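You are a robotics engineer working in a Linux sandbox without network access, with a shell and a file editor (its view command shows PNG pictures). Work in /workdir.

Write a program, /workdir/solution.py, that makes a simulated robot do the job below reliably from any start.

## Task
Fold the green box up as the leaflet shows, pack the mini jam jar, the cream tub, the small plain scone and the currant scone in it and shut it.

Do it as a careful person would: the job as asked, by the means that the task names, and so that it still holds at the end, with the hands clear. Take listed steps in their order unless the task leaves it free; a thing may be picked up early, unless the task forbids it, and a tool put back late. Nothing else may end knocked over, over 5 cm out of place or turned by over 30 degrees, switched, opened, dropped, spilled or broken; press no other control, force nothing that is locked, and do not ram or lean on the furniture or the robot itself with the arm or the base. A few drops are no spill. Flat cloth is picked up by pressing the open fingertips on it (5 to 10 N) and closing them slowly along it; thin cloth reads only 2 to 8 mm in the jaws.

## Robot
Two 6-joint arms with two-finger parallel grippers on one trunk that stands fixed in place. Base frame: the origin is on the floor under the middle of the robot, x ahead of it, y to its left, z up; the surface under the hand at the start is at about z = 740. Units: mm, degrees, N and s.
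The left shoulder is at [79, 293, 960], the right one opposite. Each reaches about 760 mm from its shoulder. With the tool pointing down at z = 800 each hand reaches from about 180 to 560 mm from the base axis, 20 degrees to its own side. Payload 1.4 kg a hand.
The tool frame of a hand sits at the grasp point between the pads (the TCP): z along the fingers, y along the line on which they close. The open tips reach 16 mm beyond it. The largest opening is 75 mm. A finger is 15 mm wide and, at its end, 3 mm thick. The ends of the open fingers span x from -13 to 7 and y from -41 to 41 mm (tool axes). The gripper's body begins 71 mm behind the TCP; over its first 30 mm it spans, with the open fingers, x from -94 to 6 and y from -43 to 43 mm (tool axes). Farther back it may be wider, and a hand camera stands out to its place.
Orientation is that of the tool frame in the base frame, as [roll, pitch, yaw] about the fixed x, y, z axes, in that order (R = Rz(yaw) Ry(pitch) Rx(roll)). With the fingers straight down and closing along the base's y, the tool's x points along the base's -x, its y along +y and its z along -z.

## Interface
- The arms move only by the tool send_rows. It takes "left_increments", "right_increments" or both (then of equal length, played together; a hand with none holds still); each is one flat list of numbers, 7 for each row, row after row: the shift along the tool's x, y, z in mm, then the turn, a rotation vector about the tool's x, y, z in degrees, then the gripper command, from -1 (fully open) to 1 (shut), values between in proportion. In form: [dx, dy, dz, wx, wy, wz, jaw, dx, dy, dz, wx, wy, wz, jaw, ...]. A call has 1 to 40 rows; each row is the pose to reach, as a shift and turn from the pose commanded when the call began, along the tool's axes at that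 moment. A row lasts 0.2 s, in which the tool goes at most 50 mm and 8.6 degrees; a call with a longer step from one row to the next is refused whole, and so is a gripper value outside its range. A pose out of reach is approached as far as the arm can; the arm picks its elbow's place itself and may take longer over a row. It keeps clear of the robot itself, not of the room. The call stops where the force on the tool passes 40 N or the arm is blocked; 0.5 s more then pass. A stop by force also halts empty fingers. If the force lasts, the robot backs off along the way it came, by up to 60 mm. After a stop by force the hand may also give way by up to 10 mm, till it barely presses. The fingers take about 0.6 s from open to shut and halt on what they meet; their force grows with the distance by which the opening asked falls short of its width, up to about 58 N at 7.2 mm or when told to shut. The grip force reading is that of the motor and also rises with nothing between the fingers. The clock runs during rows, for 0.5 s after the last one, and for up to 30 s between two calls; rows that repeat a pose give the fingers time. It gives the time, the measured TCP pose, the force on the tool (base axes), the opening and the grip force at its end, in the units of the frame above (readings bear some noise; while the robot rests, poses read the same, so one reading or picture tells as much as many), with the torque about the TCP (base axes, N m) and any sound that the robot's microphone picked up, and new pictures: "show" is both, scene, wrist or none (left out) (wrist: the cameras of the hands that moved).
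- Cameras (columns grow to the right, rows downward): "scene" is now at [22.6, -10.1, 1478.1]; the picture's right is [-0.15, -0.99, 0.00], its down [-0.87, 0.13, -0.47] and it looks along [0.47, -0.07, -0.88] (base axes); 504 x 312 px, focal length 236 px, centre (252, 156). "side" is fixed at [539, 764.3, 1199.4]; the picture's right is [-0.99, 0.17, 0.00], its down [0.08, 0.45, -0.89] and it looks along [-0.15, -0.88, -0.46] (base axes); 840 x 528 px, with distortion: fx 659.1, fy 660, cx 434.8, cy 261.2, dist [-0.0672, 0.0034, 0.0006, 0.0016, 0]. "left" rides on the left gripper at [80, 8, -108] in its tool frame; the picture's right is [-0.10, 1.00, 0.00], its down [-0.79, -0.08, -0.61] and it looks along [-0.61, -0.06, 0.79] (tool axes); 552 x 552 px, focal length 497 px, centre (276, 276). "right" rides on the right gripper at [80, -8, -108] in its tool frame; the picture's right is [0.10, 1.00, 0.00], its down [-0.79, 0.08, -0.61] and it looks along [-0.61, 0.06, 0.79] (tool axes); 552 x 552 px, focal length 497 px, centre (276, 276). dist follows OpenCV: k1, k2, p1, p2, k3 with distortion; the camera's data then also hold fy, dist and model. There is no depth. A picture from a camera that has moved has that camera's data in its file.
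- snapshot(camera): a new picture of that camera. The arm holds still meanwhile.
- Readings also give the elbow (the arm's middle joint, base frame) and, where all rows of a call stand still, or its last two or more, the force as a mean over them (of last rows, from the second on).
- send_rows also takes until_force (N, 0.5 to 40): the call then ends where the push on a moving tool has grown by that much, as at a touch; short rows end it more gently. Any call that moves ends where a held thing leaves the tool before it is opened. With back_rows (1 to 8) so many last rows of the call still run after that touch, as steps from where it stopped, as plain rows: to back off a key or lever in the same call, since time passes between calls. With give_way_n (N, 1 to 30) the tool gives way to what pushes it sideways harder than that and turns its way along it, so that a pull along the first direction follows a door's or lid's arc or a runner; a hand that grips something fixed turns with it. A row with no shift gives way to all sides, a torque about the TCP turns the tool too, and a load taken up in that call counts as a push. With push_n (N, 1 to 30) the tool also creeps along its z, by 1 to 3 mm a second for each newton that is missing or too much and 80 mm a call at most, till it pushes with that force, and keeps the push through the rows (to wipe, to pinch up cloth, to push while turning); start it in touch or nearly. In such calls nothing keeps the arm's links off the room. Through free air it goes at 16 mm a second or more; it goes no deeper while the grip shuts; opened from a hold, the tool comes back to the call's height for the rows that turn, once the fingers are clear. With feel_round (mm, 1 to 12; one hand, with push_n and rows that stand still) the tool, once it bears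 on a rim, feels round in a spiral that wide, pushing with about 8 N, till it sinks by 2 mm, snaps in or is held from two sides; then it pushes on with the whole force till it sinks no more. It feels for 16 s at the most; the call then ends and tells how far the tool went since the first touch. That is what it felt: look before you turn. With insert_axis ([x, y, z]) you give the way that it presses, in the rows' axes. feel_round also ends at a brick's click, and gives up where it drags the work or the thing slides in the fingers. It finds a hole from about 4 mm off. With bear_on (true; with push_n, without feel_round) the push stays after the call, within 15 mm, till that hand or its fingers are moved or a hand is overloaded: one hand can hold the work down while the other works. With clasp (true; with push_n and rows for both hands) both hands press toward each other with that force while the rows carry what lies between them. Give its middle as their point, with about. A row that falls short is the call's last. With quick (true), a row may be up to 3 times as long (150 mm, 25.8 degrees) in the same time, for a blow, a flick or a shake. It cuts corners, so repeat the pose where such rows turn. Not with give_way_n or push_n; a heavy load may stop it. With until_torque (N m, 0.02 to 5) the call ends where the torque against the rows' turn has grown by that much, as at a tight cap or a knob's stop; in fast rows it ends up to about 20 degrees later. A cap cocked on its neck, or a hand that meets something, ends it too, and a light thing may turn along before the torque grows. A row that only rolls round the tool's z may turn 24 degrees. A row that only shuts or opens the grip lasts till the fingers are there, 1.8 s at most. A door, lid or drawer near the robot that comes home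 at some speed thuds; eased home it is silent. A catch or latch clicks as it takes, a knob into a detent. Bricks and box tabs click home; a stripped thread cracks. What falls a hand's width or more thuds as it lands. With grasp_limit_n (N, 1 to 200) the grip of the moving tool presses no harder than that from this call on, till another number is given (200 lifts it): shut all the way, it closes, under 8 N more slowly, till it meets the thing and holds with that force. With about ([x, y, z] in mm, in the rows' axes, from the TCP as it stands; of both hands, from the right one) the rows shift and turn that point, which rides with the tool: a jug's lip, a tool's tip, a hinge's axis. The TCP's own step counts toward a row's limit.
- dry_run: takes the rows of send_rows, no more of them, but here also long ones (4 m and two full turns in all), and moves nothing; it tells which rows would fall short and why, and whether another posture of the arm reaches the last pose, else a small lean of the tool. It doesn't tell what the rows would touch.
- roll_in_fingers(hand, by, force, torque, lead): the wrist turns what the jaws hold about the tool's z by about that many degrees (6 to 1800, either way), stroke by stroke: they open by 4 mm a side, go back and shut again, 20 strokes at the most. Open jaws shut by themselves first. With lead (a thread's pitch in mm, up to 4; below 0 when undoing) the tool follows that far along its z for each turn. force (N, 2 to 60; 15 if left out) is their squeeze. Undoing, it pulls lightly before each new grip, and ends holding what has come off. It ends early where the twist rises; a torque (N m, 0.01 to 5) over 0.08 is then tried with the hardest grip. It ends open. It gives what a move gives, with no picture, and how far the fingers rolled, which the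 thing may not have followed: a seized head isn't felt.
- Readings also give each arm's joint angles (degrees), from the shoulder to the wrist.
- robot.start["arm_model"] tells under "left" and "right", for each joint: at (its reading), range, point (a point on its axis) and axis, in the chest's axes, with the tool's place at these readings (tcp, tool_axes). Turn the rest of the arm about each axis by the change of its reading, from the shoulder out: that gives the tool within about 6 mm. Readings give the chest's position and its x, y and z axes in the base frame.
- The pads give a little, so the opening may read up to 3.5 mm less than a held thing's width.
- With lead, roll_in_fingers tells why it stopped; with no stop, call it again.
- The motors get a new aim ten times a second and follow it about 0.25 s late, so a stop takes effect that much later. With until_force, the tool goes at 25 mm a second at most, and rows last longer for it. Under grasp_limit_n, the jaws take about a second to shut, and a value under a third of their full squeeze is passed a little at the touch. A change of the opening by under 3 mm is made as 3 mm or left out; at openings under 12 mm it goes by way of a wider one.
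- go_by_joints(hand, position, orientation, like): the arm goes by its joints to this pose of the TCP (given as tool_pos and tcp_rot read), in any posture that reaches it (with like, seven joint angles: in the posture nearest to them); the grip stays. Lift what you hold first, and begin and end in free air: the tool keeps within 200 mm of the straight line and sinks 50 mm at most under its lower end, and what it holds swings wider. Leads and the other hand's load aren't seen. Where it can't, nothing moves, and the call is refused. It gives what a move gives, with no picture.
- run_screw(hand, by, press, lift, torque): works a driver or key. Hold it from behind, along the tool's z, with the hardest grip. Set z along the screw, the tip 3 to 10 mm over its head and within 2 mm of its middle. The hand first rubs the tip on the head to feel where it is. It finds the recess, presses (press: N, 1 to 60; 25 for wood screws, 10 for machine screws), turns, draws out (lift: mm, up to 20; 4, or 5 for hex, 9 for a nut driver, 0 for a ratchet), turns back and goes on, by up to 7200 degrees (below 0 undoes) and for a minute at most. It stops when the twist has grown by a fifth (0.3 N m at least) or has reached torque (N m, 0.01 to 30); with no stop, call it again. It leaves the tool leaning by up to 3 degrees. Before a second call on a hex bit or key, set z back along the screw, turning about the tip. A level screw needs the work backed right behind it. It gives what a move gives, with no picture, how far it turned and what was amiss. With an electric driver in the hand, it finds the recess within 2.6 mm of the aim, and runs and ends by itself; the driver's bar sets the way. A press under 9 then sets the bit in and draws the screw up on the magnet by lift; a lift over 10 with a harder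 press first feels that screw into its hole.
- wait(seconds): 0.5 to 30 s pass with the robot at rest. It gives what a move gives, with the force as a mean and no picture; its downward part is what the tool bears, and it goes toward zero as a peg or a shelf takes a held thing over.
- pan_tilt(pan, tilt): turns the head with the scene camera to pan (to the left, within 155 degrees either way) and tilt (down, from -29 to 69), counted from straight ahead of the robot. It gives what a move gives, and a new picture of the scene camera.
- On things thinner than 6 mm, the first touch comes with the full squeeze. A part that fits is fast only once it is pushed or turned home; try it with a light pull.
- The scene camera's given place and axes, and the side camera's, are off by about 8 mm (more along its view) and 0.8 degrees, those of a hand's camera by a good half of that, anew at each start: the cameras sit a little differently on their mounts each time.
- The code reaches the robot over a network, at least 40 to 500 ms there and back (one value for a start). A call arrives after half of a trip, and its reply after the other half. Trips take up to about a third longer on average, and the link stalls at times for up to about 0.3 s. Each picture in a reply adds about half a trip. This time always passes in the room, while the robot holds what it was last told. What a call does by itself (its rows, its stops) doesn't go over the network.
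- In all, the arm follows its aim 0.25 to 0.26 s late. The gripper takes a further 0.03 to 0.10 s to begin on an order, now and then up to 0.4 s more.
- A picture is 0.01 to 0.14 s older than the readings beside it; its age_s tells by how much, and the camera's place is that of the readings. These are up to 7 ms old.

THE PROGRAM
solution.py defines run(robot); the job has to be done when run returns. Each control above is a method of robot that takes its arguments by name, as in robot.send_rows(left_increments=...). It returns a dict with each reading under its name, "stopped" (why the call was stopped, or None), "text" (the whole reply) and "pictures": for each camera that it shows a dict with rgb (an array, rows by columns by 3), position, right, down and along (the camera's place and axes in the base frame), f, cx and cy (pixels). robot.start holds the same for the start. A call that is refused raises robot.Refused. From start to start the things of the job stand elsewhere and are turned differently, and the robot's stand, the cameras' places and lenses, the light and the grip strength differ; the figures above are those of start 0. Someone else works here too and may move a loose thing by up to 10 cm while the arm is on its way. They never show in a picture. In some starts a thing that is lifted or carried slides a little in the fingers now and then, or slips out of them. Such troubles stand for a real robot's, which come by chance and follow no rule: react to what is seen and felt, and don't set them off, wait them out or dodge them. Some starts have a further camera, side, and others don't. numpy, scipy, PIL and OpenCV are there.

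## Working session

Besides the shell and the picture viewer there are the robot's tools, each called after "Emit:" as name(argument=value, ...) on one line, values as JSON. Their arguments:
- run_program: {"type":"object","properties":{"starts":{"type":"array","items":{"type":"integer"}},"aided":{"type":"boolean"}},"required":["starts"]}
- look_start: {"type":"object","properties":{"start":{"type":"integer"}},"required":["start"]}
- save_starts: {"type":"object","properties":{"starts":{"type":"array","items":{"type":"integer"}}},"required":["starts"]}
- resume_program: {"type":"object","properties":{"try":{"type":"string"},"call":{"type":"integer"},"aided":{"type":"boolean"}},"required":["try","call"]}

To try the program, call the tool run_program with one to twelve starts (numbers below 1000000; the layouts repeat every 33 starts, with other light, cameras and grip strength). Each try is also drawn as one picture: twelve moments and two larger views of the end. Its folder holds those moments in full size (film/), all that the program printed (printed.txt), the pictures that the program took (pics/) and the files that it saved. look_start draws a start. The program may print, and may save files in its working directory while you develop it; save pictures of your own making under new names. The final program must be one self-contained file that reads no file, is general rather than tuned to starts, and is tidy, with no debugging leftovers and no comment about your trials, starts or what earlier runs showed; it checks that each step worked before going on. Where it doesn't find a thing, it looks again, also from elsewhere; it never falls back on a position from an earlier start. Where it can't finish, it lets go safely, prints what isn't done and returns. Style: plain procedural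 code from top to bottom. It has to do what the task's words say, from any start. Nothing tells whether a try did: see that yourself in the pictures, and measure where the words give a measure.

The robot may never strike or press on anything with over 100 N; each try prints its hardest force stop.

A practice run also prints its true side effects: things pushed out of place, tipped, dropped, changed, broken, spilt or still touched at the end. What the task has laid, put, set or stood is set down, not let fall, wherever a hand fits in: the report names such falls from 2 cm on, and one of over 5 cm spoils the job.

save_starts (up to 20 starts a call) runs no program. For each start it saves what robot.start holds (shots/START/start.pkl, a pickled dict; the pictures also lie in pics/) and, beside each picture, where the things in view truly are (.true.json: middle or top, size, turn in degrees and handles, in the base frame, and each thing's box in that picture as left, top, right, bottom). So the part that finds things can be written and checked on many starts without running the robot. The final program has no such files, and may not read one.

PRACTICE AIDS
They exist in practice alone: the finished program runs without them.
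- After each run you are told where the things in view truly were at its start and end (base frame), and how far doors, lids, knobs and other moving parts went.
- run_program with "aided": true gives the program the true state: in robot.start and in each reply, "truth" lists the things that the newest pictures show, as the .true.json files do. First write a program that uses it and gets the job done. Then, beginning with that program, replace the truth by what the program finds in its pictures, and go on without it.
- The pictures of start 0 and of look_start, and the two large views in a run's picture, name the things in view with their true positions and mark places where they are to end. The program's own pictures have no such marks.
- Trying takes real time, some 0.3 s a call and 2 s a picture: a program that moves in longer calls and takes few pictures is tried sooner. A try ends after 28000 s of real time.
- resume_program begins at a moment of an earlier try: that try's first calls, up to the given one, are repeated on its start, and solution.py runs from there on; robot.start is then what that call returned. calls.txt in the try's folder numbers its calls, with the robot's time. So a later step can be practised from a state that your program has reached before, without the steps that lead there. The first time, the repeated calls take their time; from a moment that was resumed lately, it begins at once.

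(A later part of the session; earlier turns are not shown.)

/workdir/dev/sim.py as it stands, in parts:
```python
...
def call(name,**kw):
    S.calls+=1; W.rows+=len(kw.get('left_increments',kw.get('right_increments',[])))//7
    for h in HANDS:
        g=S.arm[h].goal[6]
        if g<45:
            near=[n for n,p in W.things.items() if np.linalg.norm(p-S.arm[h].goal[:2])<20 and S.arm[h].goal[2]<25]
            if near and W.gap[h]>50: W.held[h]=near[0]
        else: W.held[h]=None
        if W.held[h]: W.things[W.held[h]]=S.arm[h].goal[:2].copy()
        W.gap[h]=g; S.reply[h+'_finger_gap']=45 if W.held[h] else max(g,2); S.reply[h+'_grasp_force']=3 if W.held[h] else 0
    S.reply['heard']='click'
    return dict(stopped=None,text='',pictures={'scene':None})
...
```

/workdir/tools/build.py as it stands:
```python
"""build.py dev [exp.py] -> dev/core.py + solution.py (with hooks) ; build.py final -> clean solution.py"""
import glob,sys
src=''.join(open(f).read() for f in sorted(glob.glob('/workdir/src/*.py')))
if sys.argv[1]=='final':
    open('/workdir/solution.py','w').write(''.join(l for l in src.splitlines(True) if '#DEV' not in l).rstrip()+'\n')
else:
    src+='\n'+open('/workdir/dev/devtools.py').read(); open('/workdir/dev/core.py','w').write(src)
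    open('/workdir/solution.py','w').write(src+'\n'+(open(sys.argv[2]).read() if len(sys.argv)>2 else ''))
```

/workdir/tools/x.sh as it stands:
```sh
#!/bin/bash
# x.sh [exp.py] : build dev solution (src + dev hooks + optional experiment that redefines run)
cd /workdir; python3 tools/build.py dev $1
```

```bash
cd /workdir && sed -i "s/    S.reply\['heard'\]='click'/    S.heard='click, click'/" dev/sim.py && python3 dev/sim.py all 0 29 | grep -E "site|FAILED|Error" | cut -c1-200; tools/x.sh; cp -r src src_124
```

```text
0 site [(30, 388, 0), (25, 388, 0), (25, 395, 0), (25, 400, 0), [27, 58]] drags 2 parks 4 rows 3003 calls 325 
29 site [(-145, 378, 0), (-175, 388, 0), (-240, 385, -20), (-240, 395, 0), [59, 27]] drags 8 parks 4 rows 3712 calls 367 
```

Emit:
run_program(starts=[664,2205,2206,2207,2208,2209,2210,2211,2212,2213,2214,2215], aided=true)

```text
start 664: the program ran to its end; ended at 1032 s after 494 calls; force stops 1, the hardest at 40 N; side effects: none; picture: runs/124_start664/film.png
truly, at the start (base frame, mm): green box middle [445.0, 59.0, 741.0], turned -79.0 degrees; mini jam jar middle [374.0, -241.0, 761.0], turned 53.0 degrees; green box inside top [449.0, 60.0, 743.0], turned -79.0 degrees; cream tub middle [462.0, -248.0, 757.0], turned -144.0 degrees; small plain scone middle [606.0, 343.0, 758.0], turned 78.0 degrees; currant scone middle [445.0, 377.0, 758.0], turned -150.0 degrees; green box right front ear middle [377.0, -83.0, 741.0], turned to -0.0 degrees (shut 90.0, open 0.0); green box front wall middle [353.0, 42.0, 741.0], turned to 0.0 degrees (shut 90.0, open 0.0); green box right outer wall middle [470.0, -75.0, 741.0], turned to 0.0 degrees (shut 90.0, open 0.0); green box right wall top middle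 [477.0, -111.0, 741.0], turned to 0.0 degrees (shut 90.0, open 0.0); green box right inner wall middle [484.0, -146.0, 741.0], turned to 0.0 degrees (shut 90.0, open 0.0); green box left front ear middle [330.0, 168.0, 741.0], turned to -0.0 degrees (shut 90.0, open 0.0); green box left inner wall middle [407.0, 264.0, 741.0], turned to 0.0 degrees (shut 90.0, open 0.0); green box left wall top middle [414.0, 229.0, 741.0], turned to 0.0 degrees (shut 90.0, open 0.0); green box left outer wall middle [420.0, 194.0, 741.0], turned to 0.0 degrees (shut 90.0, open 0.0); green box right back ear middle [560.0, -49.0, 741.0], turned to 0.0 degrees (shut 90.0, open 0.0)
truly, at the end (base frame, mm): green box middle [376.0, 12.0, 741.0], turned -90.0 degrees; mini jam jar middle [400.0, 52.0, 764.0], turned 44.0 degrees; green box inside top [380.0, 12.0, 743.0], turned -90.0 degrees; cream tub middle [397.0, -8.0, 760.0], turned -162.0 degrees; small plain scone middle [353.0, 30.0, 761.0], turned 74.0 degrees; currant scone middle [349.0, -31.0, 761.0], turned -163.0 degrees; striped candy cane middle [349.0, 534.0, 786.0], turned -90.0 degrees; pointed fir biscuit middle [399.0, 572.0, 791.0], turned -90.0 degrees; gingerbread chimney middle [449.0, 537.0, 784.0], turned -90.0 degrees; gingerbread fence middle [349.0, 618.0, 770.0], turned -90.0 degrees; flat-topped fir biscuit middle [399.0, 668.0, 785.0], turned -90.0 degrees; gingerbread side wall middle [449.0, 651.0, 784.0], turned -90.0 degrees; gingerbread roof panel middle [499.0, 620.0, 798.0], turned -90.0 degrees; red door biscuit middle [349.0, 701.0, 777.0], turned -90.0 degrees; slotted biscuit stand middle [449.0, 620.0, 751.0], turned -90.0 degrees; green box left wall top middle [377.0, 112.0, 808.0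], turned to 81.3 degrees (shut 90.0, open 0.0)
truly, parts that move: green box right front ear turns from 90 (shut) to 0 (open) degrees: -0 at the start, -73.7 to 172 on the way, 89.5 at the end; green box front wall turns from 90 (shut) to 0 (open) degrees: 0 at the start, 0 to 160 on the way, 89.2 at the end; green box right outer wall turns from 90 (shut) to 0 (open) degrees: 0 at the start, 0 to 90.4 on the way, 89.6 at the end; green box right wall top turns from 90 (shut) to 0 (open) degrees: 0 at the start, -0.4 to 98.5 on the way, 83.4 at the end; green box right inner wall turns from 90 (shut) to 0 (open) degrees: 0 at the start, -0.3 to 105.4 on the way, 95.9 at the end; green box left front ear turns from 90 (shut) to 0 (open) degrees: -0 at the start, -73.7 to 172 on the way, 89.5 at the end; green box left inner wall turns from 90 (shut) to 0 (open) degrees: 0 at the start, 0 to 111.5 on the way, 98 at the end; green box left wall top turns from 90 (shut) to 0 (open) degrees: 0 at the start, 0 to 98.6 on the way, 81.3 at the end

start 2205: the program ran to its end; ended at 895 s after 445 calls; force stops 0; side effects: none; picture: runs/124_start2205/film.png
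truly, at the start (base frame, mm): green box middle [416.0, 23.0, 741.0], turned -81.0 degrees; mini jam jar middle [575.0, -191.0, 761.0], turned 15.0 degrees; green box inside top [420.0, 24.0, 743.0], turned -81.0 degrees; cream tub middle [491.0, -281.0, 757.0], turned 134.0 degrees; small plain scone middle [697.0, 355.0, 758.0], turned -123.0 degrees; currant scone middle [683.0, 260.0, 758.0], turned 21.0 degrees; green box right front ear middle [343.0, -117.0, 741.0], turned to -0.0 degrees (shut 90.0, open 0.0); striped candy cane middle [399.0, 484.0, 786.0], turned -90.0 degrees; green box right outer wall middle [436.0, -112.0, 741.0], turned to 0.0 degrees (shut 90.0, open 0.0); green box front wall middle [323.0, 9.0, 741.0], turned to 0.0 degrees (shut 90.0, open 0.0); green box right wall top middle [442.0, -148.0, 741.0], turned to 0.0 degrees (shut 90.0, open 0.0); green box right inner wall middle [447.0, -183.0, 741.0], turned to 0.0 degrees (shut 90.0, open 0.0); gingerbread fence middle [399.0, 568.0, 770.0], turned -90.0 degrees; pointed fir biscuit middle [449.0, 522.0, 791.0], turned -90.0 degrees; green box right back ear middle [527.0, -89.0, 741.0], turned to 0.0 degrees (shut 90.0, open 0.0); red door biscuit middle [399.0, 651.0, 777.0], turned -90.0 degrees
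truly, at the end (base frame, mm): green box middle [387.0, 1.0, 741.0], turned -90.0 degrees; mini jam jar middle [362.0, 16.0, 764.0], turned 2.0 degrees; green box inside top [391.0, 1.0, 743.0], turned -90.0 degrees; cream tub middle [362.0, -44.0, 760.0], turned 129.0 degrees; small plain scone middle [408.0, -17.0, 761.0], turned -128.0 degrees; currant scone middle [410.0, 44.0, 761.0], turned 25.0 degrees; striped candy cane middle [399.0, 484.0, 786.0], turned -90.0 degrees; pointed fir biscuit middle [449.0, 522.0, 791.0], turned -90.0 degrees; gingerbread fence middle [399.0, 568.0, 770.0], turned -90.0 degrees; gingerbread chimney middle [499.0, 487.0, 784.0], turned -90.0 degrees; flat-topped fir biscuit middle [449.0, 618.0, 785.0], turned -90.0 degrees; red door biscuit middle [399.0, 651.0, 777.0], turned -90.0 degrees; gingerbread side wall middle [499.0, 601.0, 784.0], turned -90.0 degrees; slotted biscuit stand middle [499.0, 570.0, 751.0], turned -90.0 degrees; gingerbread roof panel middle [549.0, 570.0, 798.0], turned -90.0 degrees; green box left wall top middle [388.0, 101.0, 808.0], turned to 80.8 degrees (shut 90.0, open 0.0)
truly, parts that move: green box right front ear turns from 90 (shut) to 0 (open) degrees: -0 at the start, -71.3 to 172 on the way, 89.5 at the end; green box right outer wall turns from 90 (shut) to 0 (open) degrees: 0 at the start, 0 to 90.4 on the way, 89.6 at the end; green box front wall turns from 90 (shut) to 0 (open) degrees: 0 at the start, 0 to 159.4 on the way, 89.2 at the end; green box right wall top turns from 90 (shut) to 0 (open) degrees: 0 at the start, -0.3 to 98.3 on the way, 82 at the end; green box right inner wall turns from 90 (shut) to 0 (open) degrees: 0 at the start, -0.2 to 108.5 on the way, 97.3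 at the end; green box right back ear turns from 90 (shut) to 0 (open) degrees: 0 at the start, 0 to 172 on the way, 89.6 at the end; green box back wall turns from 90 (shut) to 0 (open) degrees: -0 at the start, -0 to 91.1 on the way, 91.1 at the end; green box left inner wall turns from 90 (shut) to 0 (open) degrees: 0 at the start, -0.3 to 109.8 on the way, 98.5 at the end

start 2206: the program ran to its end; ended at 935 s after 472 calls; force stops 0; side effects: none; picture: runs/124_start2206/film.png
truly, at the start (base frame, mm): green box middle [444.0, 16.0, 741.0], turned -100.0 degrees; mini jam jar middle [551.0, -327.0, 761.0], turned -97.0 degrees; green box inside top [448.0, 15.0, 743.0], turned -100.0 degrees; cream tub middle [473.0, -338.0, 757.0], turned 38.0 degrees; small plain scone middle [501.0, 325.0, 758.0], turned -63.0 degrees; currant scone middle [647.0, 267.0, 758.0], turned 115.0 degrees; green box left front ear middle [376.0, 158.0, 741.0], turned to -0.0 degrees (shut 90.0, open 0.0); green box right front ear middle [329.0, -93.0, 741.0], turned to -0.0 degrees (shut 90.0, open 0.0); green box right wall top middle [413.0, -154.0, 741.0], turned to 0.0 degrees (shut 90.0, open 0.0); green box right outer wall middle [419.0, -118.0, 741.0], turned to 0.0 degrees (shut 90.0, open 0.0); green box right inner wall middle [406.0, -189.0, 741.0], turned to 0.0 degrees (shut 90.0, open 0.0); green box left outer wall middle [469.0, 150.0, 741.0], turned to 0.0 degrees (shut 90.0, open 0.0); green box left wall top middle [475.0, 186.0, 741.0], turned to 0.0 degrees (shut 90.0, open 0.0); green box left inner wall middle [482.0, 221.0, 741.0], turned to 0.0 degrees (shut 90.0, open 0.0); green box front wall middle [351.0,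 33.0, 741.0], turned to 0.0 degrees (shut 90.0, open 0.0); green box right back ear middle [513.0, -127.0, 741.0], turned to 0.0 degrees (shut 90.0, open 0.0)
truly, at the end (base frame, mm): green box middle [395.0, -1.0, 741.0], turned -90.0 degrees; mini jam jar middle [415.0, -23.0, 764.0], turned -75.0 degrees; green box inside top [399.0, -1.0, 743.0], turned -90.0 degrees; cream tub middle [418.0, 39.0, 760.0], turned 45.0 degrees; small plain scone middle [370.0, -47.0, 761.0], turned -67.0 degrees; currant scone middle [370.0, 16.0, 761.0], turned 117.0 degrees; striped candy cane middle [349.0, 434.0, 786.0], turned -90.0 degrees; pointed fir biscuit middle [399.0, 472.0, 791.0], turned -90.0 degrees; gingerbread fence middle [349.0, 518.0, 770.0], turned -90.0 degrees; gingerbread chimney middle [449.0, 437.0, 784.0], turned -90.0 degrees; flat-topped fir biscuit middle [399.0, 568.0, 785.0], turned -90.0 degrees; red door biscuit middle [349.0, 601.0, 777.0], turned -90.0 degrees; gingerbread side wall middle [449.0, 551.0, 784.0], turned -90.0 degrees; gingerbread roof panel middle [499.0, 520.0, 798.0], turned -90.0 degrees; slotted biscuit stand middle [449.0, 520.0, 751.0], turned -90.0 degrees; doorway gable middle [549.0, 520.0, 815.0], turned -90.0 degrees
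truly, parts that move: green box left front ear turns from 90 (shut) to 0 (open) degrees: -0 at the start, -75.3 to 172 on the way, 89.5 at the end; green box right front ear turns from 90 (shut) to 0 (open) degrees: -0 at the start, -75.3 to 172 on the way, 89.5 at the end; green box right wall top turns from 90 (shut) to 0 (open) degrees: 0 at the start, 0 to 98.6 on the way, 82.3 at the end; green box right outer wall turns from 90 (shut) to 0 (open) degrees: 0 at the start, 0 to 90.4 on the way, 89.6 at the end; green box right inner wall turns from 90 (shut) to 0 (open) degrees: 0 at the start, 0 to 107.1 on the way, 97 at the end; green box left outer wall turns from 90 (shut) to 0 (open) degrees: 0 at the start, 0 to 90.4 on the way, 89.6 at the end; green box left wall top turns from 90 (shut) to 0 (open) degrees: 0 at the start, -0.6 to 99.3 on the way, 82.4 at the end; green box left inner wall turns from 90 (shut) to 0 (open) degrees: 0 at the start, -0.5 to 109.6 on the way, 96.9 at the end

start 2207: the program ran to its end; ended at 918 s after 403 calls; force stops 0; side effects: none; picture: runs/124_start2207/film.png
truly, at the start (base frame, mm): green box middle [471.0, 192.0, 742.0], turned -47.0 degrees; mini jam jar middle [352.0, -271.0, 761.0], turned -131.0 degrees; green box inside top [474.0, 195.0, 744.0], turned -47.0 degrees; cream tub middle [219.0, 62.0, 757.0], turned 8.0 degrees; small plain scone middle [273.0, 431.0, 758.0], turned -168.0 degrees; currant scone middle [447.0, 449.0, 758.0], turned 175.0 degrees; green box left inner wall middle [329.0, 345.0, 742.0], turned to 0.1 degrees (shut 90.0, open 0.0); green box left wall top middle [353.0, 319.0, 742.0], turned to 0.1 degrees (shut 90.0, open 0.0); green box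 left outer wall middle [378.0, 292.0, 742.0], turned to 0.2 degrees (shut 90.0, open 0.0); green box left front ear middle [316.0, 222.0, 742.0], turned to -0.0 degrees (shut 90.0, open 0.0); green box left back ear middle [453.0, 349.0, 742.0], turned to 0.2 degrees (shut 90.0, open 0.0); striped candy cane middle [299.0, 534.0, 786.0], turned -90.0 degrees; green box front wall middle [402.0, 128.0, 743.0], turned to 0.0 degrees (shut 90.0, open 0.0); gingerbread chimney middle [399.0, 537.0, 784.0], turned -90.0 degrees; green box right front ear middle [490.0, 35.0, 744.0], turned to 1.2 degrees (shut 90.0, open 0.0); pointed fir biscuit middle [349.0, 572.0, 791.0], turned -90.0 degrees
truly, at the end (base frame, mm): green box middle [381.0, 166.0, 741.0], turned -89.0 degrees; mini jam jar middle [352.0, -271.0, 761.0], turned -131.0 degrees; green box inside top [385.0, 166.0, 743.0], turned -89.0 degrees; cream tub middle [331.0, -455.0, 757.0], turned 138.0 degrees; small plain scone middle [402.0, 209.0, 761.0], turned 141.0 degrees; currant scone middle [399.0, -367.0, 758.0], turned 68.0 degrees; striped candy cane middle [299.0, 534.0, 786.0], turned -90.0 degrees; green box left lid wing middle [442.0, 283.0, 868.0], turned to 0.2 degrees (shut 90.0, open 0.0); green box left wall top middle [379.0, 266.0, 808.0], turned to 81.2 degrees (shut 90.0, open 0.0); gingerbread chimney middle [399.0, 537.0, 784.0], turned -90.0 degrees; green box left front ear middle [345.0, 265.0, 774.0], turned to 89.5 degrees (shut 90.0, open 0.0); pointed fir biscuit middle [349.0, 572.0, 791.0], turned -90.0 degrees; green box tuck flap middle [445.0, 166.0, 957.0], turned to 0.1 degrees (shut 90.0, open 0.0); green box left outer wall middle [379.0, 269.0, 775.0], turned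 to 89.6 degrees (shut 90.0, open 0.0); green box left inner wall middle [380.0, 262.0, 776.0], turned to 98.1 degrees (shut 90.0, open 0.0); green box left back ear middle [414.0, 266.0, 774.0], turned to 89.5 degrees (shut 90.0, open 0.0)
truly, parts that move: green box left inner wall turns from 90 (shut) to 0 (open) degrees: 0.1 at the start, 0 to 111.7 on the way, 98.1 at the end; green box left wall top turns from 90 (shut) to 0 (open) degrees: 0.1 at the start, 0 to 99.5 on the way, 81.2 at the end; green box left outer wall turns from 90 (shut) to 0 (open) degrees: 0.2 at the start, -0.1 to 90.4 on the way, 89.6 at the end; green box left front ear turns from 90 (shut) to 0 (open) degrees: -0 at the start, -71 to 172 on the way, 89.5 at the end; green box left back ear turns from 90 (shut) to 0 (open) degrees: 0.2 at the start, 0.2 to 172 on the way, 89.5 at the end; green box front wall turns from 90 (shut) to 0 (open) degrees: 0 at the start, 0 to 159.2 on the way, 89 at the end; green box right front ear turns from 90 (shut) to 0 (open) degrees: 1.2 at the start, -71 to 172 on the way, 89.5 at the end; green box back wall turns from 90 (shut) to 0 (open) degrees: 0.1 at the start, -0.1 to 92.2 on the way, 89.1 at the end
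Not done: the box is not packed, shut. Reason: the right hand's way is barred.

start 2208: the program ran to its end; ended at 1017 s after 467 calls; force stops 0; side effects: none; picture: runs/124_start2208/film.png
truly, at the start (base frame, mm): green box middle [410.0, 76.0, 741.0], turned -123.0 degrees; mini jam jar middle [512.0, -274.0, 761.0], turned 15.0 degrees; green box inside top [413.0, 73.0, 743.0], turned -123.0 degrees; cream tub middle [630.0, -213.0, 757.0], turned -10.0 degrees; small plain scone middle [700.0, 181.0, 758.0], turned -36.0 degrees; currant scone middle [569.0, 355.0, 758.0], turned 56.0 degrees; green box front wall middle [330.0, 127.0, 741.0], turned to 0.0 degrees (shut 90.0, open 0.0); green box left front ear middle [400.0, 233.0, 741.0], turned to -0.0 degrees (shut 90.0, open 0.0); green box left outer wall middle [483.0, 190.0, 741.0], turned to 0.0 degrees (shut 90.0, open 0.0); green box left wall top middle [503.0, 221.0, 741.0], turned to 0.0 degrees (shut 90.0, open 0.0); green box left inner wall middle [522.0, 251.0, 741.0], turned to 0.0 degrees (shut 90.0, open 0.0); green box right front ear middle [262.0, 19.0, 741.0], turned to -0.0 degrees (shut 90.0, open 0.0); green box back wall middle [489.0, 24.0, 741.0], turned to -0.0 degrees (shut 90.0, open 0.0); green box left back ear middle [557.0, 132.0, 741.0], turned to 0.0 degrees (shut 90.0, open 0.0); green box right outer wall middle [336.0, -39.0, 741.0], turned to 0.0 degrees (shut 90.0, open 0.0); striped candy cane middle [399.0, 434.0, 786.0], turned -90.0 degrees
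truly, at the end (base frame, mm): green box middle [399.0, 1.0, 741.0], turned -90.0 degrees; mini jam jar middle [421.0, 41.0, 764.0], turned 14.0 degrees; green box inside top [403.0, 1.0, 743.0], turned -90.0 degrees; cream tub middle [422.0, -18.0, 760.0], turned -18.0 degrees; small plain scone middle [378.0, -42.0, 761.0], turned -27.0 degrees; currant scone middle [376.0, 18.0, 761.0], turned -41.0 degrees; striped candy cane middle [399.0, 434.0, 786.0], turned -90.0 degrees; gingerbread fence middle [399.0, 518.0, 770.0], turned -90.0 degrees; pointed fir biscuit middle [449.0, 472.0, 791.0], turned -90.0 degrees; gingerbread chimney middle [499.0, 437.0, 784.0], turned -90.0 degrees; red door biscuit middle [399.0, 601.0, 777.0], turned -90.0 degrees; flat-topped fir biscuit middle [449.0, 568.0, 785.0], turned -90.0 degrees; gingerbread side wall middle [499.0, 551.0, 784.0], turned -90.0 degrees; gingerbread roof panel middle [549.0, 520.0, 798.0], turned -90.0 degrees; slotted biscuit stand middle [499.0, 520.0, 751.0], turned -90.0 degrees; doorway gable middle [599.0, 520.0, 815.0], turned -90.0 degrees
truly, parts that move: green box front wall turns from 90 (shut) to 0 (open) degrees: 0 at the start, 0 to 160 on the way, 89.3 at the end; green box left front ear turns from 90 (shut) to 0 (open) degrees: -0 at the start, -73.1 to 172 on the way, 89.5 at the end; green box left outer wall turns from 90 (shut) to 0 (open) degrees: 0 at the start, 0 to 90.4 on the way, 89.6 at the end; green box left wall top turns from 90 (shut) to 0 (open) degrees: 0 at the start, 0 to 98.9 on the way, 81.7 at the end; green box left inner wall turns from 90 (shut) to 0 (open) degrees: 0 at the start, 0 to 111.2 on the way, 97.6 at the end; green box right front ear turns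 from 90 (shut) to 0 (open) degrees: -0 at the start, -73.1 to 172 on the way, 89.5 at the end; green box back wall turns from 90 (shut) to 0 (open) degrees: -0 at the start, -0 to 91.1 on the way, 91.1 at the end; green box left back ear turns from 90 (shut) to 0 (open) degrees: 0 at the start, -1.2 to 170.4 on the way, 89.6 at the end

start 2209: the program ran to its end; ended at 1059 s after 494 calls; force stops 0; side effects: none; picture: runs/124_start2209/film.png
truly, at the start (base frame, mm): green box middle [346.0, 54.0, 741.0], turned -60.0 degrees; mini jam jar middle [538.0, -256.0, 761.0], turned -79.0 degrees; green box inside top [350.0, 56.0, 743.0], turned -60.0 degrees; cream tub middle [445.0, -400.0, 757.0], turned 22.0 degrees; small plain scone middle [571.0, 214.0, 761.0], turned 112.0 degrees; currant scone middle [382.0, 332.0, 758.0], turned 131.0 degrees; green box left front ear middle [202.0, 119.0, 741.0], turned to -0.0 degrees (shut 90.0, open 0.0); green box left outer wall middle [279.0, 173.0, 741.0], turned to 0.0 degrees (shut 90.0, open 0.0); green box front wall middle [264.0, 7.0, 741.0], turned to 0.0 degrees (shut 90.0, open 0.0); green box left wall top middle [261.0, 204.0, 741.0], turned to 0.0 degrees (shut 90.0, open 0.0); green box left inner wall middle [243.0, 235.0, 741.0], turned to 0.0 degrees (shut 90.0, open 0.0); green box left back ear middle [364.0, 211.0, 741.0], turned to 0.0 degrees (shut 90.0, open 0.0); green box back wall middle [428.0, 101.0, 742.0], turned to 0.0 degrees (shut 90.0, open 0.0); green box right front ear middle [328.0, -103.0, 741.0], turned to -0.0 degrees (shut 90.0, open 0.0); green box right outer wall middle [414.0, -64.0, 741.0], turned to -0.0 degrees (shut 90.0, open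 0.0); green box left lid wing middle [452.0, 249.0, 741.0], turned to 0.0 degrees (shut 90.0, open 0.0)
truly, at the end (base frame, mm): green box middle [398.0, 5.0, 741.0], turned -91.0 degrees; mini jam jar middle [420.0, -14.0, 764.0], turned -87.0 degrees; green box inside top [402.0, 5.0, 743.0], turned -91.0 degrees; cream tub middle [422.0, 45.0, 760.0], turned 37.0 degrees; small plain scone middle [377.0, 24.0, 761.0], turned 121.0 degrees; currant scone middle [373.0, -37.0, 761.0], turned 120.0 degrees; striped candy cane middle [349.0, 434.0, 786.0], turned -90.0 degrees; pointed fir biscuit middle [399.0, 472.0, 791.0], turned -90.0 degrees; gingerbread fence middle [349.0, 518.0, 770.0], turned -90.0 degrees; gingerbread chimney middle [449.0, 437.0, 784.0], turned -90.0 degrees; flat-topped fir biscuit middle [399.0, 568.0, 785.0], turned -90.0 degrees; red door biscuit middle [349.0, 601.0, 777.0], turned -90.0 degrees; gingerbread side wall middle [449.0, 551.0, 784.0], turned -90.0 degrees; gingerbread roof panel middle [499.0, 520.0, 798.0], turned -90.0 degrees; slotted biscuit stand middle [449.0, 520.0, 751.0], turned -90.0 degrees; doorway gable middle [549.0, 520.0, 815.0], turned -90.0 degrees
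truly, parts that move: green box left front ear turns from 90 (shut) to 0 (open) degrees: -0 at the start, -72.9 to 172 on the way, 89.6 at the end; green box left outer wall turns from 90 (shut) to 0 (open) degrees: 0 at the start, 0 to 90.4 on the way, 89.6 at the end; green box front wall turns from 90 (shut) to 0 (open) degrees: 0 at the start, 0 to 159.7 on the way, 89.2 at the end; green box left wall top turns from 90 (shut) to 0 (open) degrees: 0 at the start, -1.1 to 98.3 on the way, 81.5 at the end; green box left inner wall turns from 90 (shut) to 0 (open) degrees: 0 at the start, -0.9 to 111.3 on the way, 97.8 at the end; green box left back ear turns from 90 (shut) to 0 (open) degrees: 0 at the start, -0.1 to 170.1 on the way, 89.6 at the end; green box back wall turns from 90 (shut) to 0 (open) degrees: 0 at the start, 0 to 91.1 on the way, 91.1 at the end; green box right front ear turns from 90 (shut) to 0 (open) degrees: -0 at the start, -72.9 to 172 on the way, 89.5 at the end

start 2210: the program ran to its end; ended at 978 s after 491 calls; force stops 0; side effects: none; picture: runs/124_start2210/film.png
truly, at the start (base frame, mm): green box middle [301.0, -2.0, 741.0], turned -52.0 degrees; mini jam jar middle [311.0, -241.0, 761.0], turned 64.0 degrees; green box inside top [304.0, 0.0, 743.0], turned -52.0 degrees; cream tub middle [502.0, -240.0, 757.0], turned 9.0 degrees; small plain scone middle [474.0, 366.0, 758.0], turned -26.0 degrees; currant scone middle [373.0, 301.0, 758.0], turned -18.0 degrees; green box left back ear middle [294.0, 155.0, 741.0], turned to 0.0 degrees (shut 90.0, open 0.0); green box right front ear middle [307.0, -160.0, 741.0], turned to -0.0 degrees (shut 90.0, open 0.0); green box left outer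 wall middle [216.0, 105.0, 741.0], turned to 0.0 degrees (shut 90.0, open 0.0); green box left lid wing middle [376.0, 206.0, 741.0], turned to 0.0 degrees (shut 90.0, open 0.0); green box right outer wall middle [385.0, -109.0, 741.0], turned to 0.0 degrees (shut 90.0, open 0.0); green box left wall top middle [193.0, 133.0, 741.0], turned to 0.0 degrees (shut 90.0, open 0.0); green box back wall middle [375.0, 56.0, 741.0], turned to -0.0 degrees (shut 90.0, open 0.0); green box right wall top middle [408.0, -138.0, 741.0], turned to 0.0 degrees (shut 90.0, open 0.0); green box front wall middle [227.0, -61.0, 741.0], turned to 0.0 degrees (shut 90.0, open 0.0); green box left inner wall middle [171.0, 161.0, 741.0], turned to 0.0 degrees (shut 90.0, open 0.0)
truly, at the end (base frame, mm): green box middle [386.0, 8.0, 741.0], turned -89.0 degrees; mini jam jar middle [410.0, 49.0, 764.0], turned -5.0 degrees; green box inside top [390.0, 8.0, 743.0], turned -89.0 degrees; cream tub middle [411.0, -14.0, 760.0], turned 1.0 degrees; small plain scone middle [359.0, 23.0, 761.0], turned -33.0 degrees; currant scone middle [362.0, -37.0, 761.0], turned -19.0 degrees; striped candy cane middle [299.0, 484.0, 786.0], turned -90.0 degrees; pointed fir biscuit middle [349.0, 522.0, 791.0], turned -90.0 degrees; gingerbread chimney middle [399.0, 487.0, 784.0], turned -90.0 degrees; gingerbread fence middle [299.0, 568.0, 770.0], turned -90.0 degrees; flat-topped fir biscuit middle [349.0, 618.0, 785.0], turned -90.0 degrees; gingerbread roof panel middle [449.0, 570.0, 798.0], turned -90.0 degrees; gingerbread side wall middle [399.0, 601.0, 784.0], turned -90.0 degrees; slotted biscuit stand middle [399.0, 570.0, 751.0], turned -90.0 degrees; red door biscuit middle [299.0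, 651.0, 777.0], turned -90.0 degrees; doorway gable middle [499.0, 570.0, 815.0], turned -90.0 degrees
truly, parts that move: green box left back ear turns from 90 (shut) to 0 (open) degrees: 0 at the start, 0 to 172 on the way, 89.6 at the end; green box right front ear turns from 90 (shut) to 0 (open) degrees: -0 at the start, -73.2 to 172 on the way, 89.5 at the end; green box left outer wall turns from 90 (shut) to 0 (open) degrees: 0 at the start, 0 to 90.4 on the way, 89.6 at the end; green box left lid wing turns from 90 (shut) to 0 (open) degrees: 0 at the start, 0 to 172 on the way, 90.5 at the end; green box right outer wall turns from 90 (shut) to 0 (open) degrees: 0 at the start, 0 to 90.4 on the way, 89.6 at the end; green box left wall top turns from 90 (shut) to 0 (open) degrees: 0 at the start, 0 to 98.5 on the way, 81.6 at the end; green box back wall turns from 90 (shut) to 0 (open) degrees: -0 at the start, -0.1 to 91.1 on the way, 91.1 at the end; green box right wall top turns from 90 (shut) to 0 (open) degrees: 0 at the start, -0.1 to 98.3 on the way, 82.9 at the end

start 2211: the program ran to its end; ended at 1049 s after 518 calls; force stops 0; side effects: none; picture: runs/124_start2211/film.png
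truly, at the start (base frame, mm): green box middle [370.0, 30.0, 741.0], turned -78.0 degrees; mini jam jar middle [456.0, -272.0, 761.0], turned -39.0 degrees; green box inside top [374.0, 31.0, 743.0], turned -78.0 degrees; cream tub middle [361.0, -325.0, 757.0], turned 85.0 degrees; small plain scone middle [455.0, 258.0, 758.0], turned 121.0 degrees; currant scone middle [578.0, 277.0, 758.0], turned 146.0 degrees; green box left outer wall middle [343.0, 164.0, 741.0], turned to 0.0 degrees (shut 90.0, open 0.0); green box left front ear middle [253.0, 137.0, 741.0], turned to -0.0 degrees (shut 90.0, open 0.0); green box left wall top middle [335.0, 200.0, 741.0], turned to 0.0 degrees (shut 90.0, open 0.0); green box left inner wall middle [328.0, 235.0, 741.0], turned to 0.0 degrees (shut 90.0, open 0.0); green box front wall middle [278.0, 11.0, 741.0], turned to 0.0 degrees (shut 90.0, open 0.0); green box left back ear middle [436.0, 174.0, 741.0], turned to 0.0 degrees (shut 90.0, open 0.0); green box back wall middle [463.0, 49.0, 741.0], turned to -0.0 degrees (shut 90.0, open 0.0); green box right front ear middle [304.0, -113.0, 741.0], turned to -0.0 degrees (shut 90.0, open 0.0); green box left lid wing middle [531.0, 182.0, 741.0], turned to 0.0 degrees (shut 90.0, open 0.0); green box right outer wall middle [397.0, -103.0, 741.0], turned to 0.0 degrees (shut 90.0, open 0.0)
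truly, at the end (base frame, mm): green box middle [411.0, -32.0, 741.0], turned -91.0 degrees; mini jam jar middle [432.0, -52.0, 764.0], turned -45.0 degrees; green box inside top [415.0, -32.0, 743.0], turned -91.0 degrees; cream tub middle [440.0, 9.0, 760.0], turned 94.0 degrees; small plain scone middle [388.0, -76.0, 761.0], turned 143.0 degrees; currant scone middle [399.0, -16.0, 761.0], turned 142.0 degrees; striped candy cane middle [299.0, 384.0, 786.0], turned -90.0 degrees; pointed fir biscuit middle [349.0, 422.0, 791.0], turned -90.0 degrees; gingerbread fence middle [299.0, 468.0, 770.0], turned -90.0 degrees; gingerbread chimney middle [399.0, 387.0, 784.0], turned -90.0 degrees; flat-topped fir biscuit middle [349.0, 518.0, 785.0], turned -90.0 degrees; gingerbread side wall middle [399.0, 501.0, 784.0], turned -90.0 degrees; gingerbread roof panel middle [449.0, 470.0, 798.0], turned -90.0 degrees; red door biscuit middle [299.0, 551.0, 777.0], turned -90.0 degrees; slotted biscuit stand middle [399.0, 470.0, 751.0], turned -90.0 degrees; doorway gable middle [499.0, 470.0, 815.0], turned -90.0 degrees
truly, parts that move: green box left outer wall turns from 90 (shut) to 0 (open) degrees: 0 at the start, 0 to 90.4 on the way, 89.6 at the end; green box left front ear turns from 90 (shut) to 0 (open) degrees: -0 at the start, -74.8 to 172 on the way, 89.5 at the end; green box left wall top turns from 90 (shut) to 0 (open) degrees: 0 at the start, -0.1 to 99.4 on the way, 81.9 at the end; green box left inner wall turns from 90 (shut) to 0 (open) degrees: 0 at the start, 0 to 109.9 on the way, 97.5 at the end; green box front wall turns from 90 (shut) to 0 (open) degrees: 0 at the start, 0 to 160.4 on the way, 89.2 at the end; green box left back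 ear turns from 90 (shut) to 0 (open) degrees: 0 at the start, -1.2 to 170.1 on the way, 89.6 at the end; green box back wall turns from 90 (shut) to 0 (open) degrees: -0 at the start, -0 to 91.1 on the way, 91.1 at the end; green box right front ear turns from 90 (shut) to 0 (open) degrees: -0 at the start, -74.8 to 172 on the way, 89.6 at the end

start 2212: the program ran to its end; ended at 1313 s after 573 calls; force stops 0; side effects: tea fruit broken; picture: runs/124_start2212/film.png
truly, at the start (base frame, mm): green box middle [499.0, 203.0, 742.0], turned 135.0 degrees; mini jam jar middle [411.0, -196.0, 761.0], turned 112.0 degrees; green box inside top [496.0, 201.0, 743.0], turned 135.0 degrees; cream tub middle [520.0, -319.0, 757.0], turned -59.0 degrees; small plain scone middle [421.0, 407.0, 758.0], turned -68.0 degrees; currant scone middle [651.0, 391.0, 758.0], turned 141.0 degrees; green box tuck flap middle [304.0, 6.0, 742.0], turned to 0.0 degrees (shut 90.0, open 0.0); striped candy cane middle [349.0, 484.0, 786.0], turned -90.0 degrees; gingerbread fence middle [349.0, 568.0, 770.0], turned -90.0 degrees; green box lid middle [367.0, 70.0, 742.0], turned to -0.0 degrees (shut 90.0, open 0.0); pointed fir biscuit middle [399.0, 522.0, 791.0], turned -90.0 degrees; red door biscuit middle [349.0, 651.0, 777.0], turned -90.0 degrees; green box left lid wing middle [450.0, -13.0, 742.0], turned to -0.0 degrees (shut 90.0, open 0.0); green box right lid wing middle [283.0, 151.0, 742.0], turned to -0.0 degrees (shut 90.0, open 0.0); flat-topped fir biscuit middle [399.0, 618.0, 785.0], turned -90.0 degrees; gingerbread chimney middle [449.0, 487.0, 784.0], turned -90.0 degrees
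truly, at the end (base frame, mm): green box middle [384.0, 6.0, 741.0], turned -91.0 degrees; mini jam jar middle [406.0, -14.0, 764.0], turned 61.0 degrees; green box inside top [388.0, 6.0, 743.0], turned -91.0 degrees; cream tub middle [362.0, -42.0, 760.0], turned -60.0 degrees; small plain scone middle [359.0, 21.0, 761.0], turned 177.0 degrees; currant scone middle [400.0, 47.0, 761.0], turned 132.0 degrees; striped candy cane middle [349.0, 484.0, 786.0], turned -90.0 degrees; pointed fir biscuit middle [399.0, 522.0, 791.0], turned -90.0 degrees; gingerbread chimney middle [449.0, 487.0, 784.0], turned -90.0 degrees; gingerbread fence middle [349.0, 568.0, 770.0], turned -90.0 degrees; flat-topped fir biscuit middle [399.0, 618.0, 785.0], turned -90.0 degrees; red door biscuit middle [349.0, 651.0, 777.0], turned -90.0 degrees; gingerbread side wall middle [449.0, 601.0, 784.0], turned -90.0 degrees; gingerbread roof panel middle [499.0, 570.0, 798.0], turned -90.0 degrees; slotted biscuit stand middle [449.0, 570.0, 751.0], turned -90.0 degrees; doorway gable middle [549.0, 570.0, 815.0], turned -90.0 degrees
truly, parts that move: green box tuck flap turns from 90 (shut) to 0 (open) degrees: 0 at the start, -1 to 118.7 on the way, 88.6 at the end; green box lid turns from 90 (shut) to 0 (open) degrees: -0 at the start, -7.7 to 91.1 on the way, 91 at the end; green box left lid wing turns from 90 (shut) to 0 (open) degrees: -0 at the start, -0 to 172 on the way, 91.1 at the end; green box right lid wing turns from 90 (shut) to 0 (open) degrees: -0 at the start, -0 to 172 on the way, 91.4 at the end; green box back wall turns from 90 (shut) to 0 (open) degrees: 0 at the start, -0.1 to 91.1 on the way, 91.1 at the end; green box right inner wall turns from 90 (shut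) to 0 (open) degrees: -0 at the start, -0.1 to 109.6 on the way, 97.5 at the end; green box right wall top turns from 90 (shut) to 0 (open) degrees: -0 at the start, -0 to 98.4 on the way, 81.8 at the end; green box right outer wall turns from 90 (shut) to 0 (open) degrees: 0 at the start, 0 to 90.4 on the way, 89.6 at the end

start 2213: the program ran to its end; ended at 896 s after 452 calls; force stops 0; side effects: none; picture: runs/124_start2213/film.png
truly, at the start (base frame, mm): green box middle [388.0, -44.0, 742.0], turned -90.0 degrees; mini jam jar middle [568.0, -282.0, 761.0], turned -25.0 degrees; green box inside top [392.0, -44.0, 743.0], turned -90.0 degrees; cream tub middle [515.0, -431.0, 757.0], turned -10.0 degrees; small plain scone middle [658.0, 192.0, 758.0], turned 87.0 degrees; currant scone middle [363.0, 282.0, 758.0], turned 44.0 degrees; green box right outer wall middle [389.0, -180.0, 742.0], turned to 0.0 degrees (shut 90.0, open 0.0); green box left front ear middle [295.0, 84.0, 742.0], turned to -0.0 degrees (shut 90.0, open 0.0); green box right front ear middle [295.0, -171.0, 742.0], turned to -0.0 degrees (shut 90.0, open 0.0); green box right wall top middle [389.0, -216.0, 742.0], turned to -0.0 degrees (shut 90.0, open 0.0); green box left wall top middle [388.0, 129.0, 742.0], turned to -0.0 degrees (shut 90.0, open 0.0); green box left outer wall middle [388.0, 93.0, 742.0], turned to 0.0 degrees (shut 90.0, open 0.0); green box right inner wall middle [389.0, -252.0, 742.0], turned to -0.0 degrees (shut 90.0, open 0.0); green box left inner wall middle [388.0, 165.0, 742.0], turned to -0.0 degrees (shut 90.0, open 0.0); green box right back ear middle [482.0, -171.0, 742.0], turned to -0.0 degrees (shut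 90.0, open 0.0); green box front wall middle [294.0, -44.0, 742.0], turned to -0.0 degrees (shut 90.0, open 0.0)
truly, at the end (base frame, mm): green box middle [380.0, -27.0, 741.0], turned -89.0 degrees; mini jam jar middle [358.0, -73.0, 764.0], turned -29.0 degrees; green box inside top [384.0, -27.0, 743.0], turned -89.0 degrees; cream tub middle [358.0, -12.0, 760.0], turned 7.0 degrees; small plain scone middle [403.0, 19.0, 761.0], turned 100.0 degrees; currant scone middle [402.0, -42.0, 761.0], turned 48.0 degrees; striped candy cane middle [399.0, 384.0, 786.0], turned -90.0 degrees; gingerbread fence middle [399.0, 468.0, 770.0], turned -90.0 degrees; pointed fir biscuit middle [449.0, 422.0, 791.0], turned -90.0 degrees; red door biscuit middle [399.0, 551.0, 777.0], turned -90.0 degrees; flat-topped fir biscuit middle [449.0, 518.0, 785.0], turned -90.0 degrees; gingerbread chimney middle [499.0, 387.0, 784.0], turned -90.0 degrees; gingerbread side wall middle [499.0, 501.0, 784.0], turned -90.0 degrees; slotted biscuit stand middle [499.0, 470.0, 751.0], turned -90.0 degrees; gingerbread roof panel middle [549.0, 470.0, 798.0], turned -90.0 degrees; green box right wall top middle [381.0, -127.0, 808.0], turned to 80.8 degrees (shut 90.0, open 0.0)
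truly, parts that move: green box right outer wall turns from 90 (shut) to 0 (open) degrees: 0 at the start, 0 to 90.4 on the way, 89.7 at the end; green box left front ear turns from 90 (shut) to 0 (open) degrees: -0 at the start, -75.4 to 172 on the way, 89.5 at the end; green box right front ear turns from 90 (shut) to 0 (open) degrees: -0 at the start, -75.4 to 172 on the way, 89.6 at the end; green box right wall top turns from 90 (shut) to 0 (open) degrees: -0 at the start, -0 to 98.2 on the way, 80.8 at the end; green box left wall top turns from 90 (shut) to 0 (open) degrees: -0 at the start, -0.4 to 98.4 on the way, 82.2 at the end; green box left outer wall turns from 90 (shut) to 0 (open) degrees: 0 at the start, 0 to 90.4 on the way, 89.6 at the end; green box right inner wall turns from 90 (shut) to 0 (open) degrees: -0 at the start, -0.1 to 109 on the way, 98.5 at the end; green box left inner wall turns from 90 (shut) to 0 (open) degrees: -0 at the start, -0.3 to 108.9 on the way, 97.1 at the end

start 2214: the program ran to its end; ended at 1007 s after 453 calls; force stops 0; side effects: none; picture: runs/124_start2214/film.png
truly, at the start (base frame, mm): green box middle [367.0, 187.0, 741.0], turned -85.0 degrees; mini jam jar middle [506.0, -106.0, 761.0], turned -11.0 degrees; green box inside top [371.0, 187.0, 743.0], turned -85.0 degrees; cream tub middle [505.0, -225.0, 757.0], turned -126.0 degrees; small plain scone middle [498.0, 451.0, 758.0], turned -72.0 degrees; currant scone middle [601.0, 431.0, 758.0], turned 138.0 degrees; green box left outer wall middle [356.0, 323.0, 741.0], turned to 0.0 degrees (shut 90.0, open 0.0); green box left front ear middle [264.0, 307.0, 741.0], turned to -0.0 degrees (shut 90.0, open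 0.0); green box left wall top middle [353.0, 359.0, 741.0], turned to 0.0 degrees (shut 90.0, open 0.0); green box left inner wall middle [350.0, 395.0, 741.0], turned to 0.0 degrees (shut 90.0, open 0.0); green box front wall middle [273.0, 180.0, 741.0], turned to 0.0 degrees (shut 90.0, open 0.0); green box left back ear middle [450.0, 322.0, 741.0], turned to 0.0 degrees (shut 90.0, open 0.0); green box back wall middle [461.0, 195.0, 741.0], turned to -0.0 degrees (shut 90.0, open 0.0); striped candy cane middle [349.0, 534.0, 786.0], turned -90.0 degrees; green box left lid wing middle [545.0, 318.0, 741.0], turned to 0.0 degrees (shut 90.0, open 0.0); gingerbread chimney middle [449.0, 537.0, 784.0], turned -90.0 degrees
truly, at the end (base frame, mm): green box middle [389.0, 4.0, 741.0], turned -91.0 degrees; mini jam jar middle [411.0, 46.0, 764.0], turned -32.0 degrees; green box inside top [393.0, 4.0, 743.0], turned -91.0 degrees; cream tub middle [362.0, -41.0, 760.0], turned -138.0 degrees; small plain scone middle [409.0, -13.0, 761.0], turned -93.0 degrees; currant scone middle [363.0, 22.0, 761.0], turned 123.0 degrees; striped candy cane middle [349.0, 534.0, 786.0], turned -90.0 degrees; pointed fir biscuit middle [399.0, 572.0, 791.0], turned -90.0 degrees; gingerbread chimney middle [449.0, 537.0, 784.0], turned -90.0 degrees; gingerbread fence middle [349.0, 618.0, 770.0], turned -90.0 degrees; flat-topped fir biscuit middle [399.0, 668.0, 785.0], turned -90.0 degrees; gingerbread roof panel middle [499.0, 620.0, 798.0], turned -90.0 degrees; gingerbread side wall middle [449.0, 651.0, 784.0], turned -90.0 degrees; slotted biscuit stand middle [449.0, 620.0, 751.0], turned -90.0 degrees; red door biscuit middle [349.0, 701.0, 777.0], turned -90.0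 degrees; green box left wall top middle [391.0, 104.0, 808.0], turned to 83.1 degrees (shut 90.0, open 0.0)
truly, parts that move: green box left outer wall turns from 90 (shut) to 0 (open) degrees: 0 at the start, 0 to 90.4 on the way, 89.6 at the end; green box left front ear turns from 90 (shut) to 0 (open) degrees: -0 at the start, -69.3 to 172 on the way, 89.6 at the end; green box left wall top turns from 90 (shut) to 0 (open) degrees: 0 at the start, -0.2 to 98.6 on the way, 83.1 at the end; green box left inner wall turns from 90 (shut) to 0 (open) degrees: 0 at the start, 0 to 107.3 on the way, 96.2 at the end; green box front wall turns from 90 (shut) to 0 (open) degrees: 0 at the start, 0 to 158.8 on the way, 89.2 at the end; green box left back ear turns from 90 (shut) to 0 (open) degrees: 0 at the start, 0 to 170.3 on the way, 89.6 at the end; green box back wall turns from 90 (shut) to 0 (open) degrees: -0 at the start, -0 to 91.1 on the way, 91.1 at the end; green box left lid wing turns from 90 (shut) to 0 (open) degrees: 0 at the start, 0 to 172 on the way, 91.3 at the end

start 2215: the program ran to its end; ended at 1000 s after 475 calls; force stops 0; side effects: none; picture: runs/124_start2215/film.png
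truly, at the start (base frame, mm): green box middle [445.0, 59.0, 741.0], turned -79.0 degrees; mini jam jar middle [374.0, -241.0, 761.0], turned 53.0 degrees; green box inside top [449.0, 60.0, 743.0], turned -79.0 degrees; cream tub middle [462.0, -248.0, 757.0], turned -144.0 degrees; small plain scone middle [606.0, 343.0, 758.0], turned 78.0 degrees; currant scone middle [445.0, 377.0, 758.0], turned -150.0 degrees; striped candy cane middle [349.0, 534.0, 786.0], turned -90.0 degrees; gingerbread fence middle [349.0, 618.0, 770.0], turned -90.0 degrees; pointed fir biscuit middle [399.0, 572.0, 791.0], turned -90.0 degrees; green box right front ear middle [377.0, -83.0, 741.0], turned to -0.0 degrees (shut 90.0, open 0.0); gingerbread chimney middle [449.0, 537.0, 784.0], turned -90.0 degrees; flat-topped fir biscuit middle [399.0, 668.0, 785.0], turned -90.0 degrees; red door biscuit middle [349.0, 701.0, 777.0], turned -90.0 degrees; gingerbread side wall middle [449.0, 651.0, 784.0], turned -90.0 degrees; green box front wall middle [353.0, 42.0, 741.0], turned to 0.0 degrees (shut 90.0, open 0.0); slotted biscuit stand middle [449.0, 620.0, 751.0], turned -90.0 degrees
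truly, at the end (base frame, mm): green box middle [383.0, 5.0, 741.0], turned -90.0 degrees; mini jam jar middle [408.0, 49.0, 764.0], turned 43.0 degrees; green box inside top [387.0, 5.0, 743.0], turned -90.0 degrees; cream tub middle [361.0, -37.0, 760.0], turned -153.0 degrees; small plain scone middle [360.0, 25.0, 761.0], turned 73.0 degrees; currant scone middle [405.0, -9.0, 761.0], turned -165.0 degrees; striped candy cane middle [349.0, 534.0, 786.0], turned -90.0 degrees; pointed fir biscuit middle [399.0, 572.0, 791.0], turned -90.0 degrees; gingerbread chimney middle [449.0, 537.0, 784.0], turned -90.0 degrees; gingerbread fence middle [349.0, 618.0, 770.0], turned -90.0 degrees; flat-topped fir biscuit middle [399.0, 668.0, 785.0], turned -90.0 degrees; gingerbread side wall middle [449.0, 651.0, 784.0], turned -90.0 degrees; gingerbread roof panel middle [499.0, 620.0, 798.0], turned -90.0 degrees; slotted biscuit stand middle [449.0, 620.0, 751.0], turned -90.0 degrees; red door biscuit middle [349.0, 701.0, 777.0], turned -90.0 degrees; green box left wall top middle [383.0, 106.0, 808.0], turned to 82.5 degrees (shut 90.0, open 0.0)
truly, parts that move: green box right front ear turns from 90 (shut) to 0 (open) degrees: -0 at the start, -71.2 to 172 on the way, 89.5 at the end; green box front wall turns from 90 (shut) to 0 (open) degrees: 0 at the start, 0 to 159.3 on the way, 89.2 at the end; green box right outer wall turns from 90 (shut) to 0 (open) degrees: 0 at the start, 0 to 90.4 on the way, 89.6 at the end; green box right wall top turns from 90 (shut) to 0 (open) degrees: 0 at the start, -0.3 to 98.5 on the way, 82.2 at the end; green box right inner wall turns from 90 (shut) to 0 (open) degrees: 0 at the start, -0.3 to 108.1 on the way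, 97.1 at the end; green box right back ear turns from 90 (shut) to 0 (open) degrees: 0 at the start, 0 to 172 on the way, 89.6 at the end; green box left front ear turns from 90 (shut) to 0 (open) degrees: -0 at the start, -71.2 to 172 on the way, 89.6 at the end; green box left inner wall turns from 90 (shut) to 0 (open) degrees: 0 at the start, -0.1 to 105.5 on the way, 96.9 at the end
```

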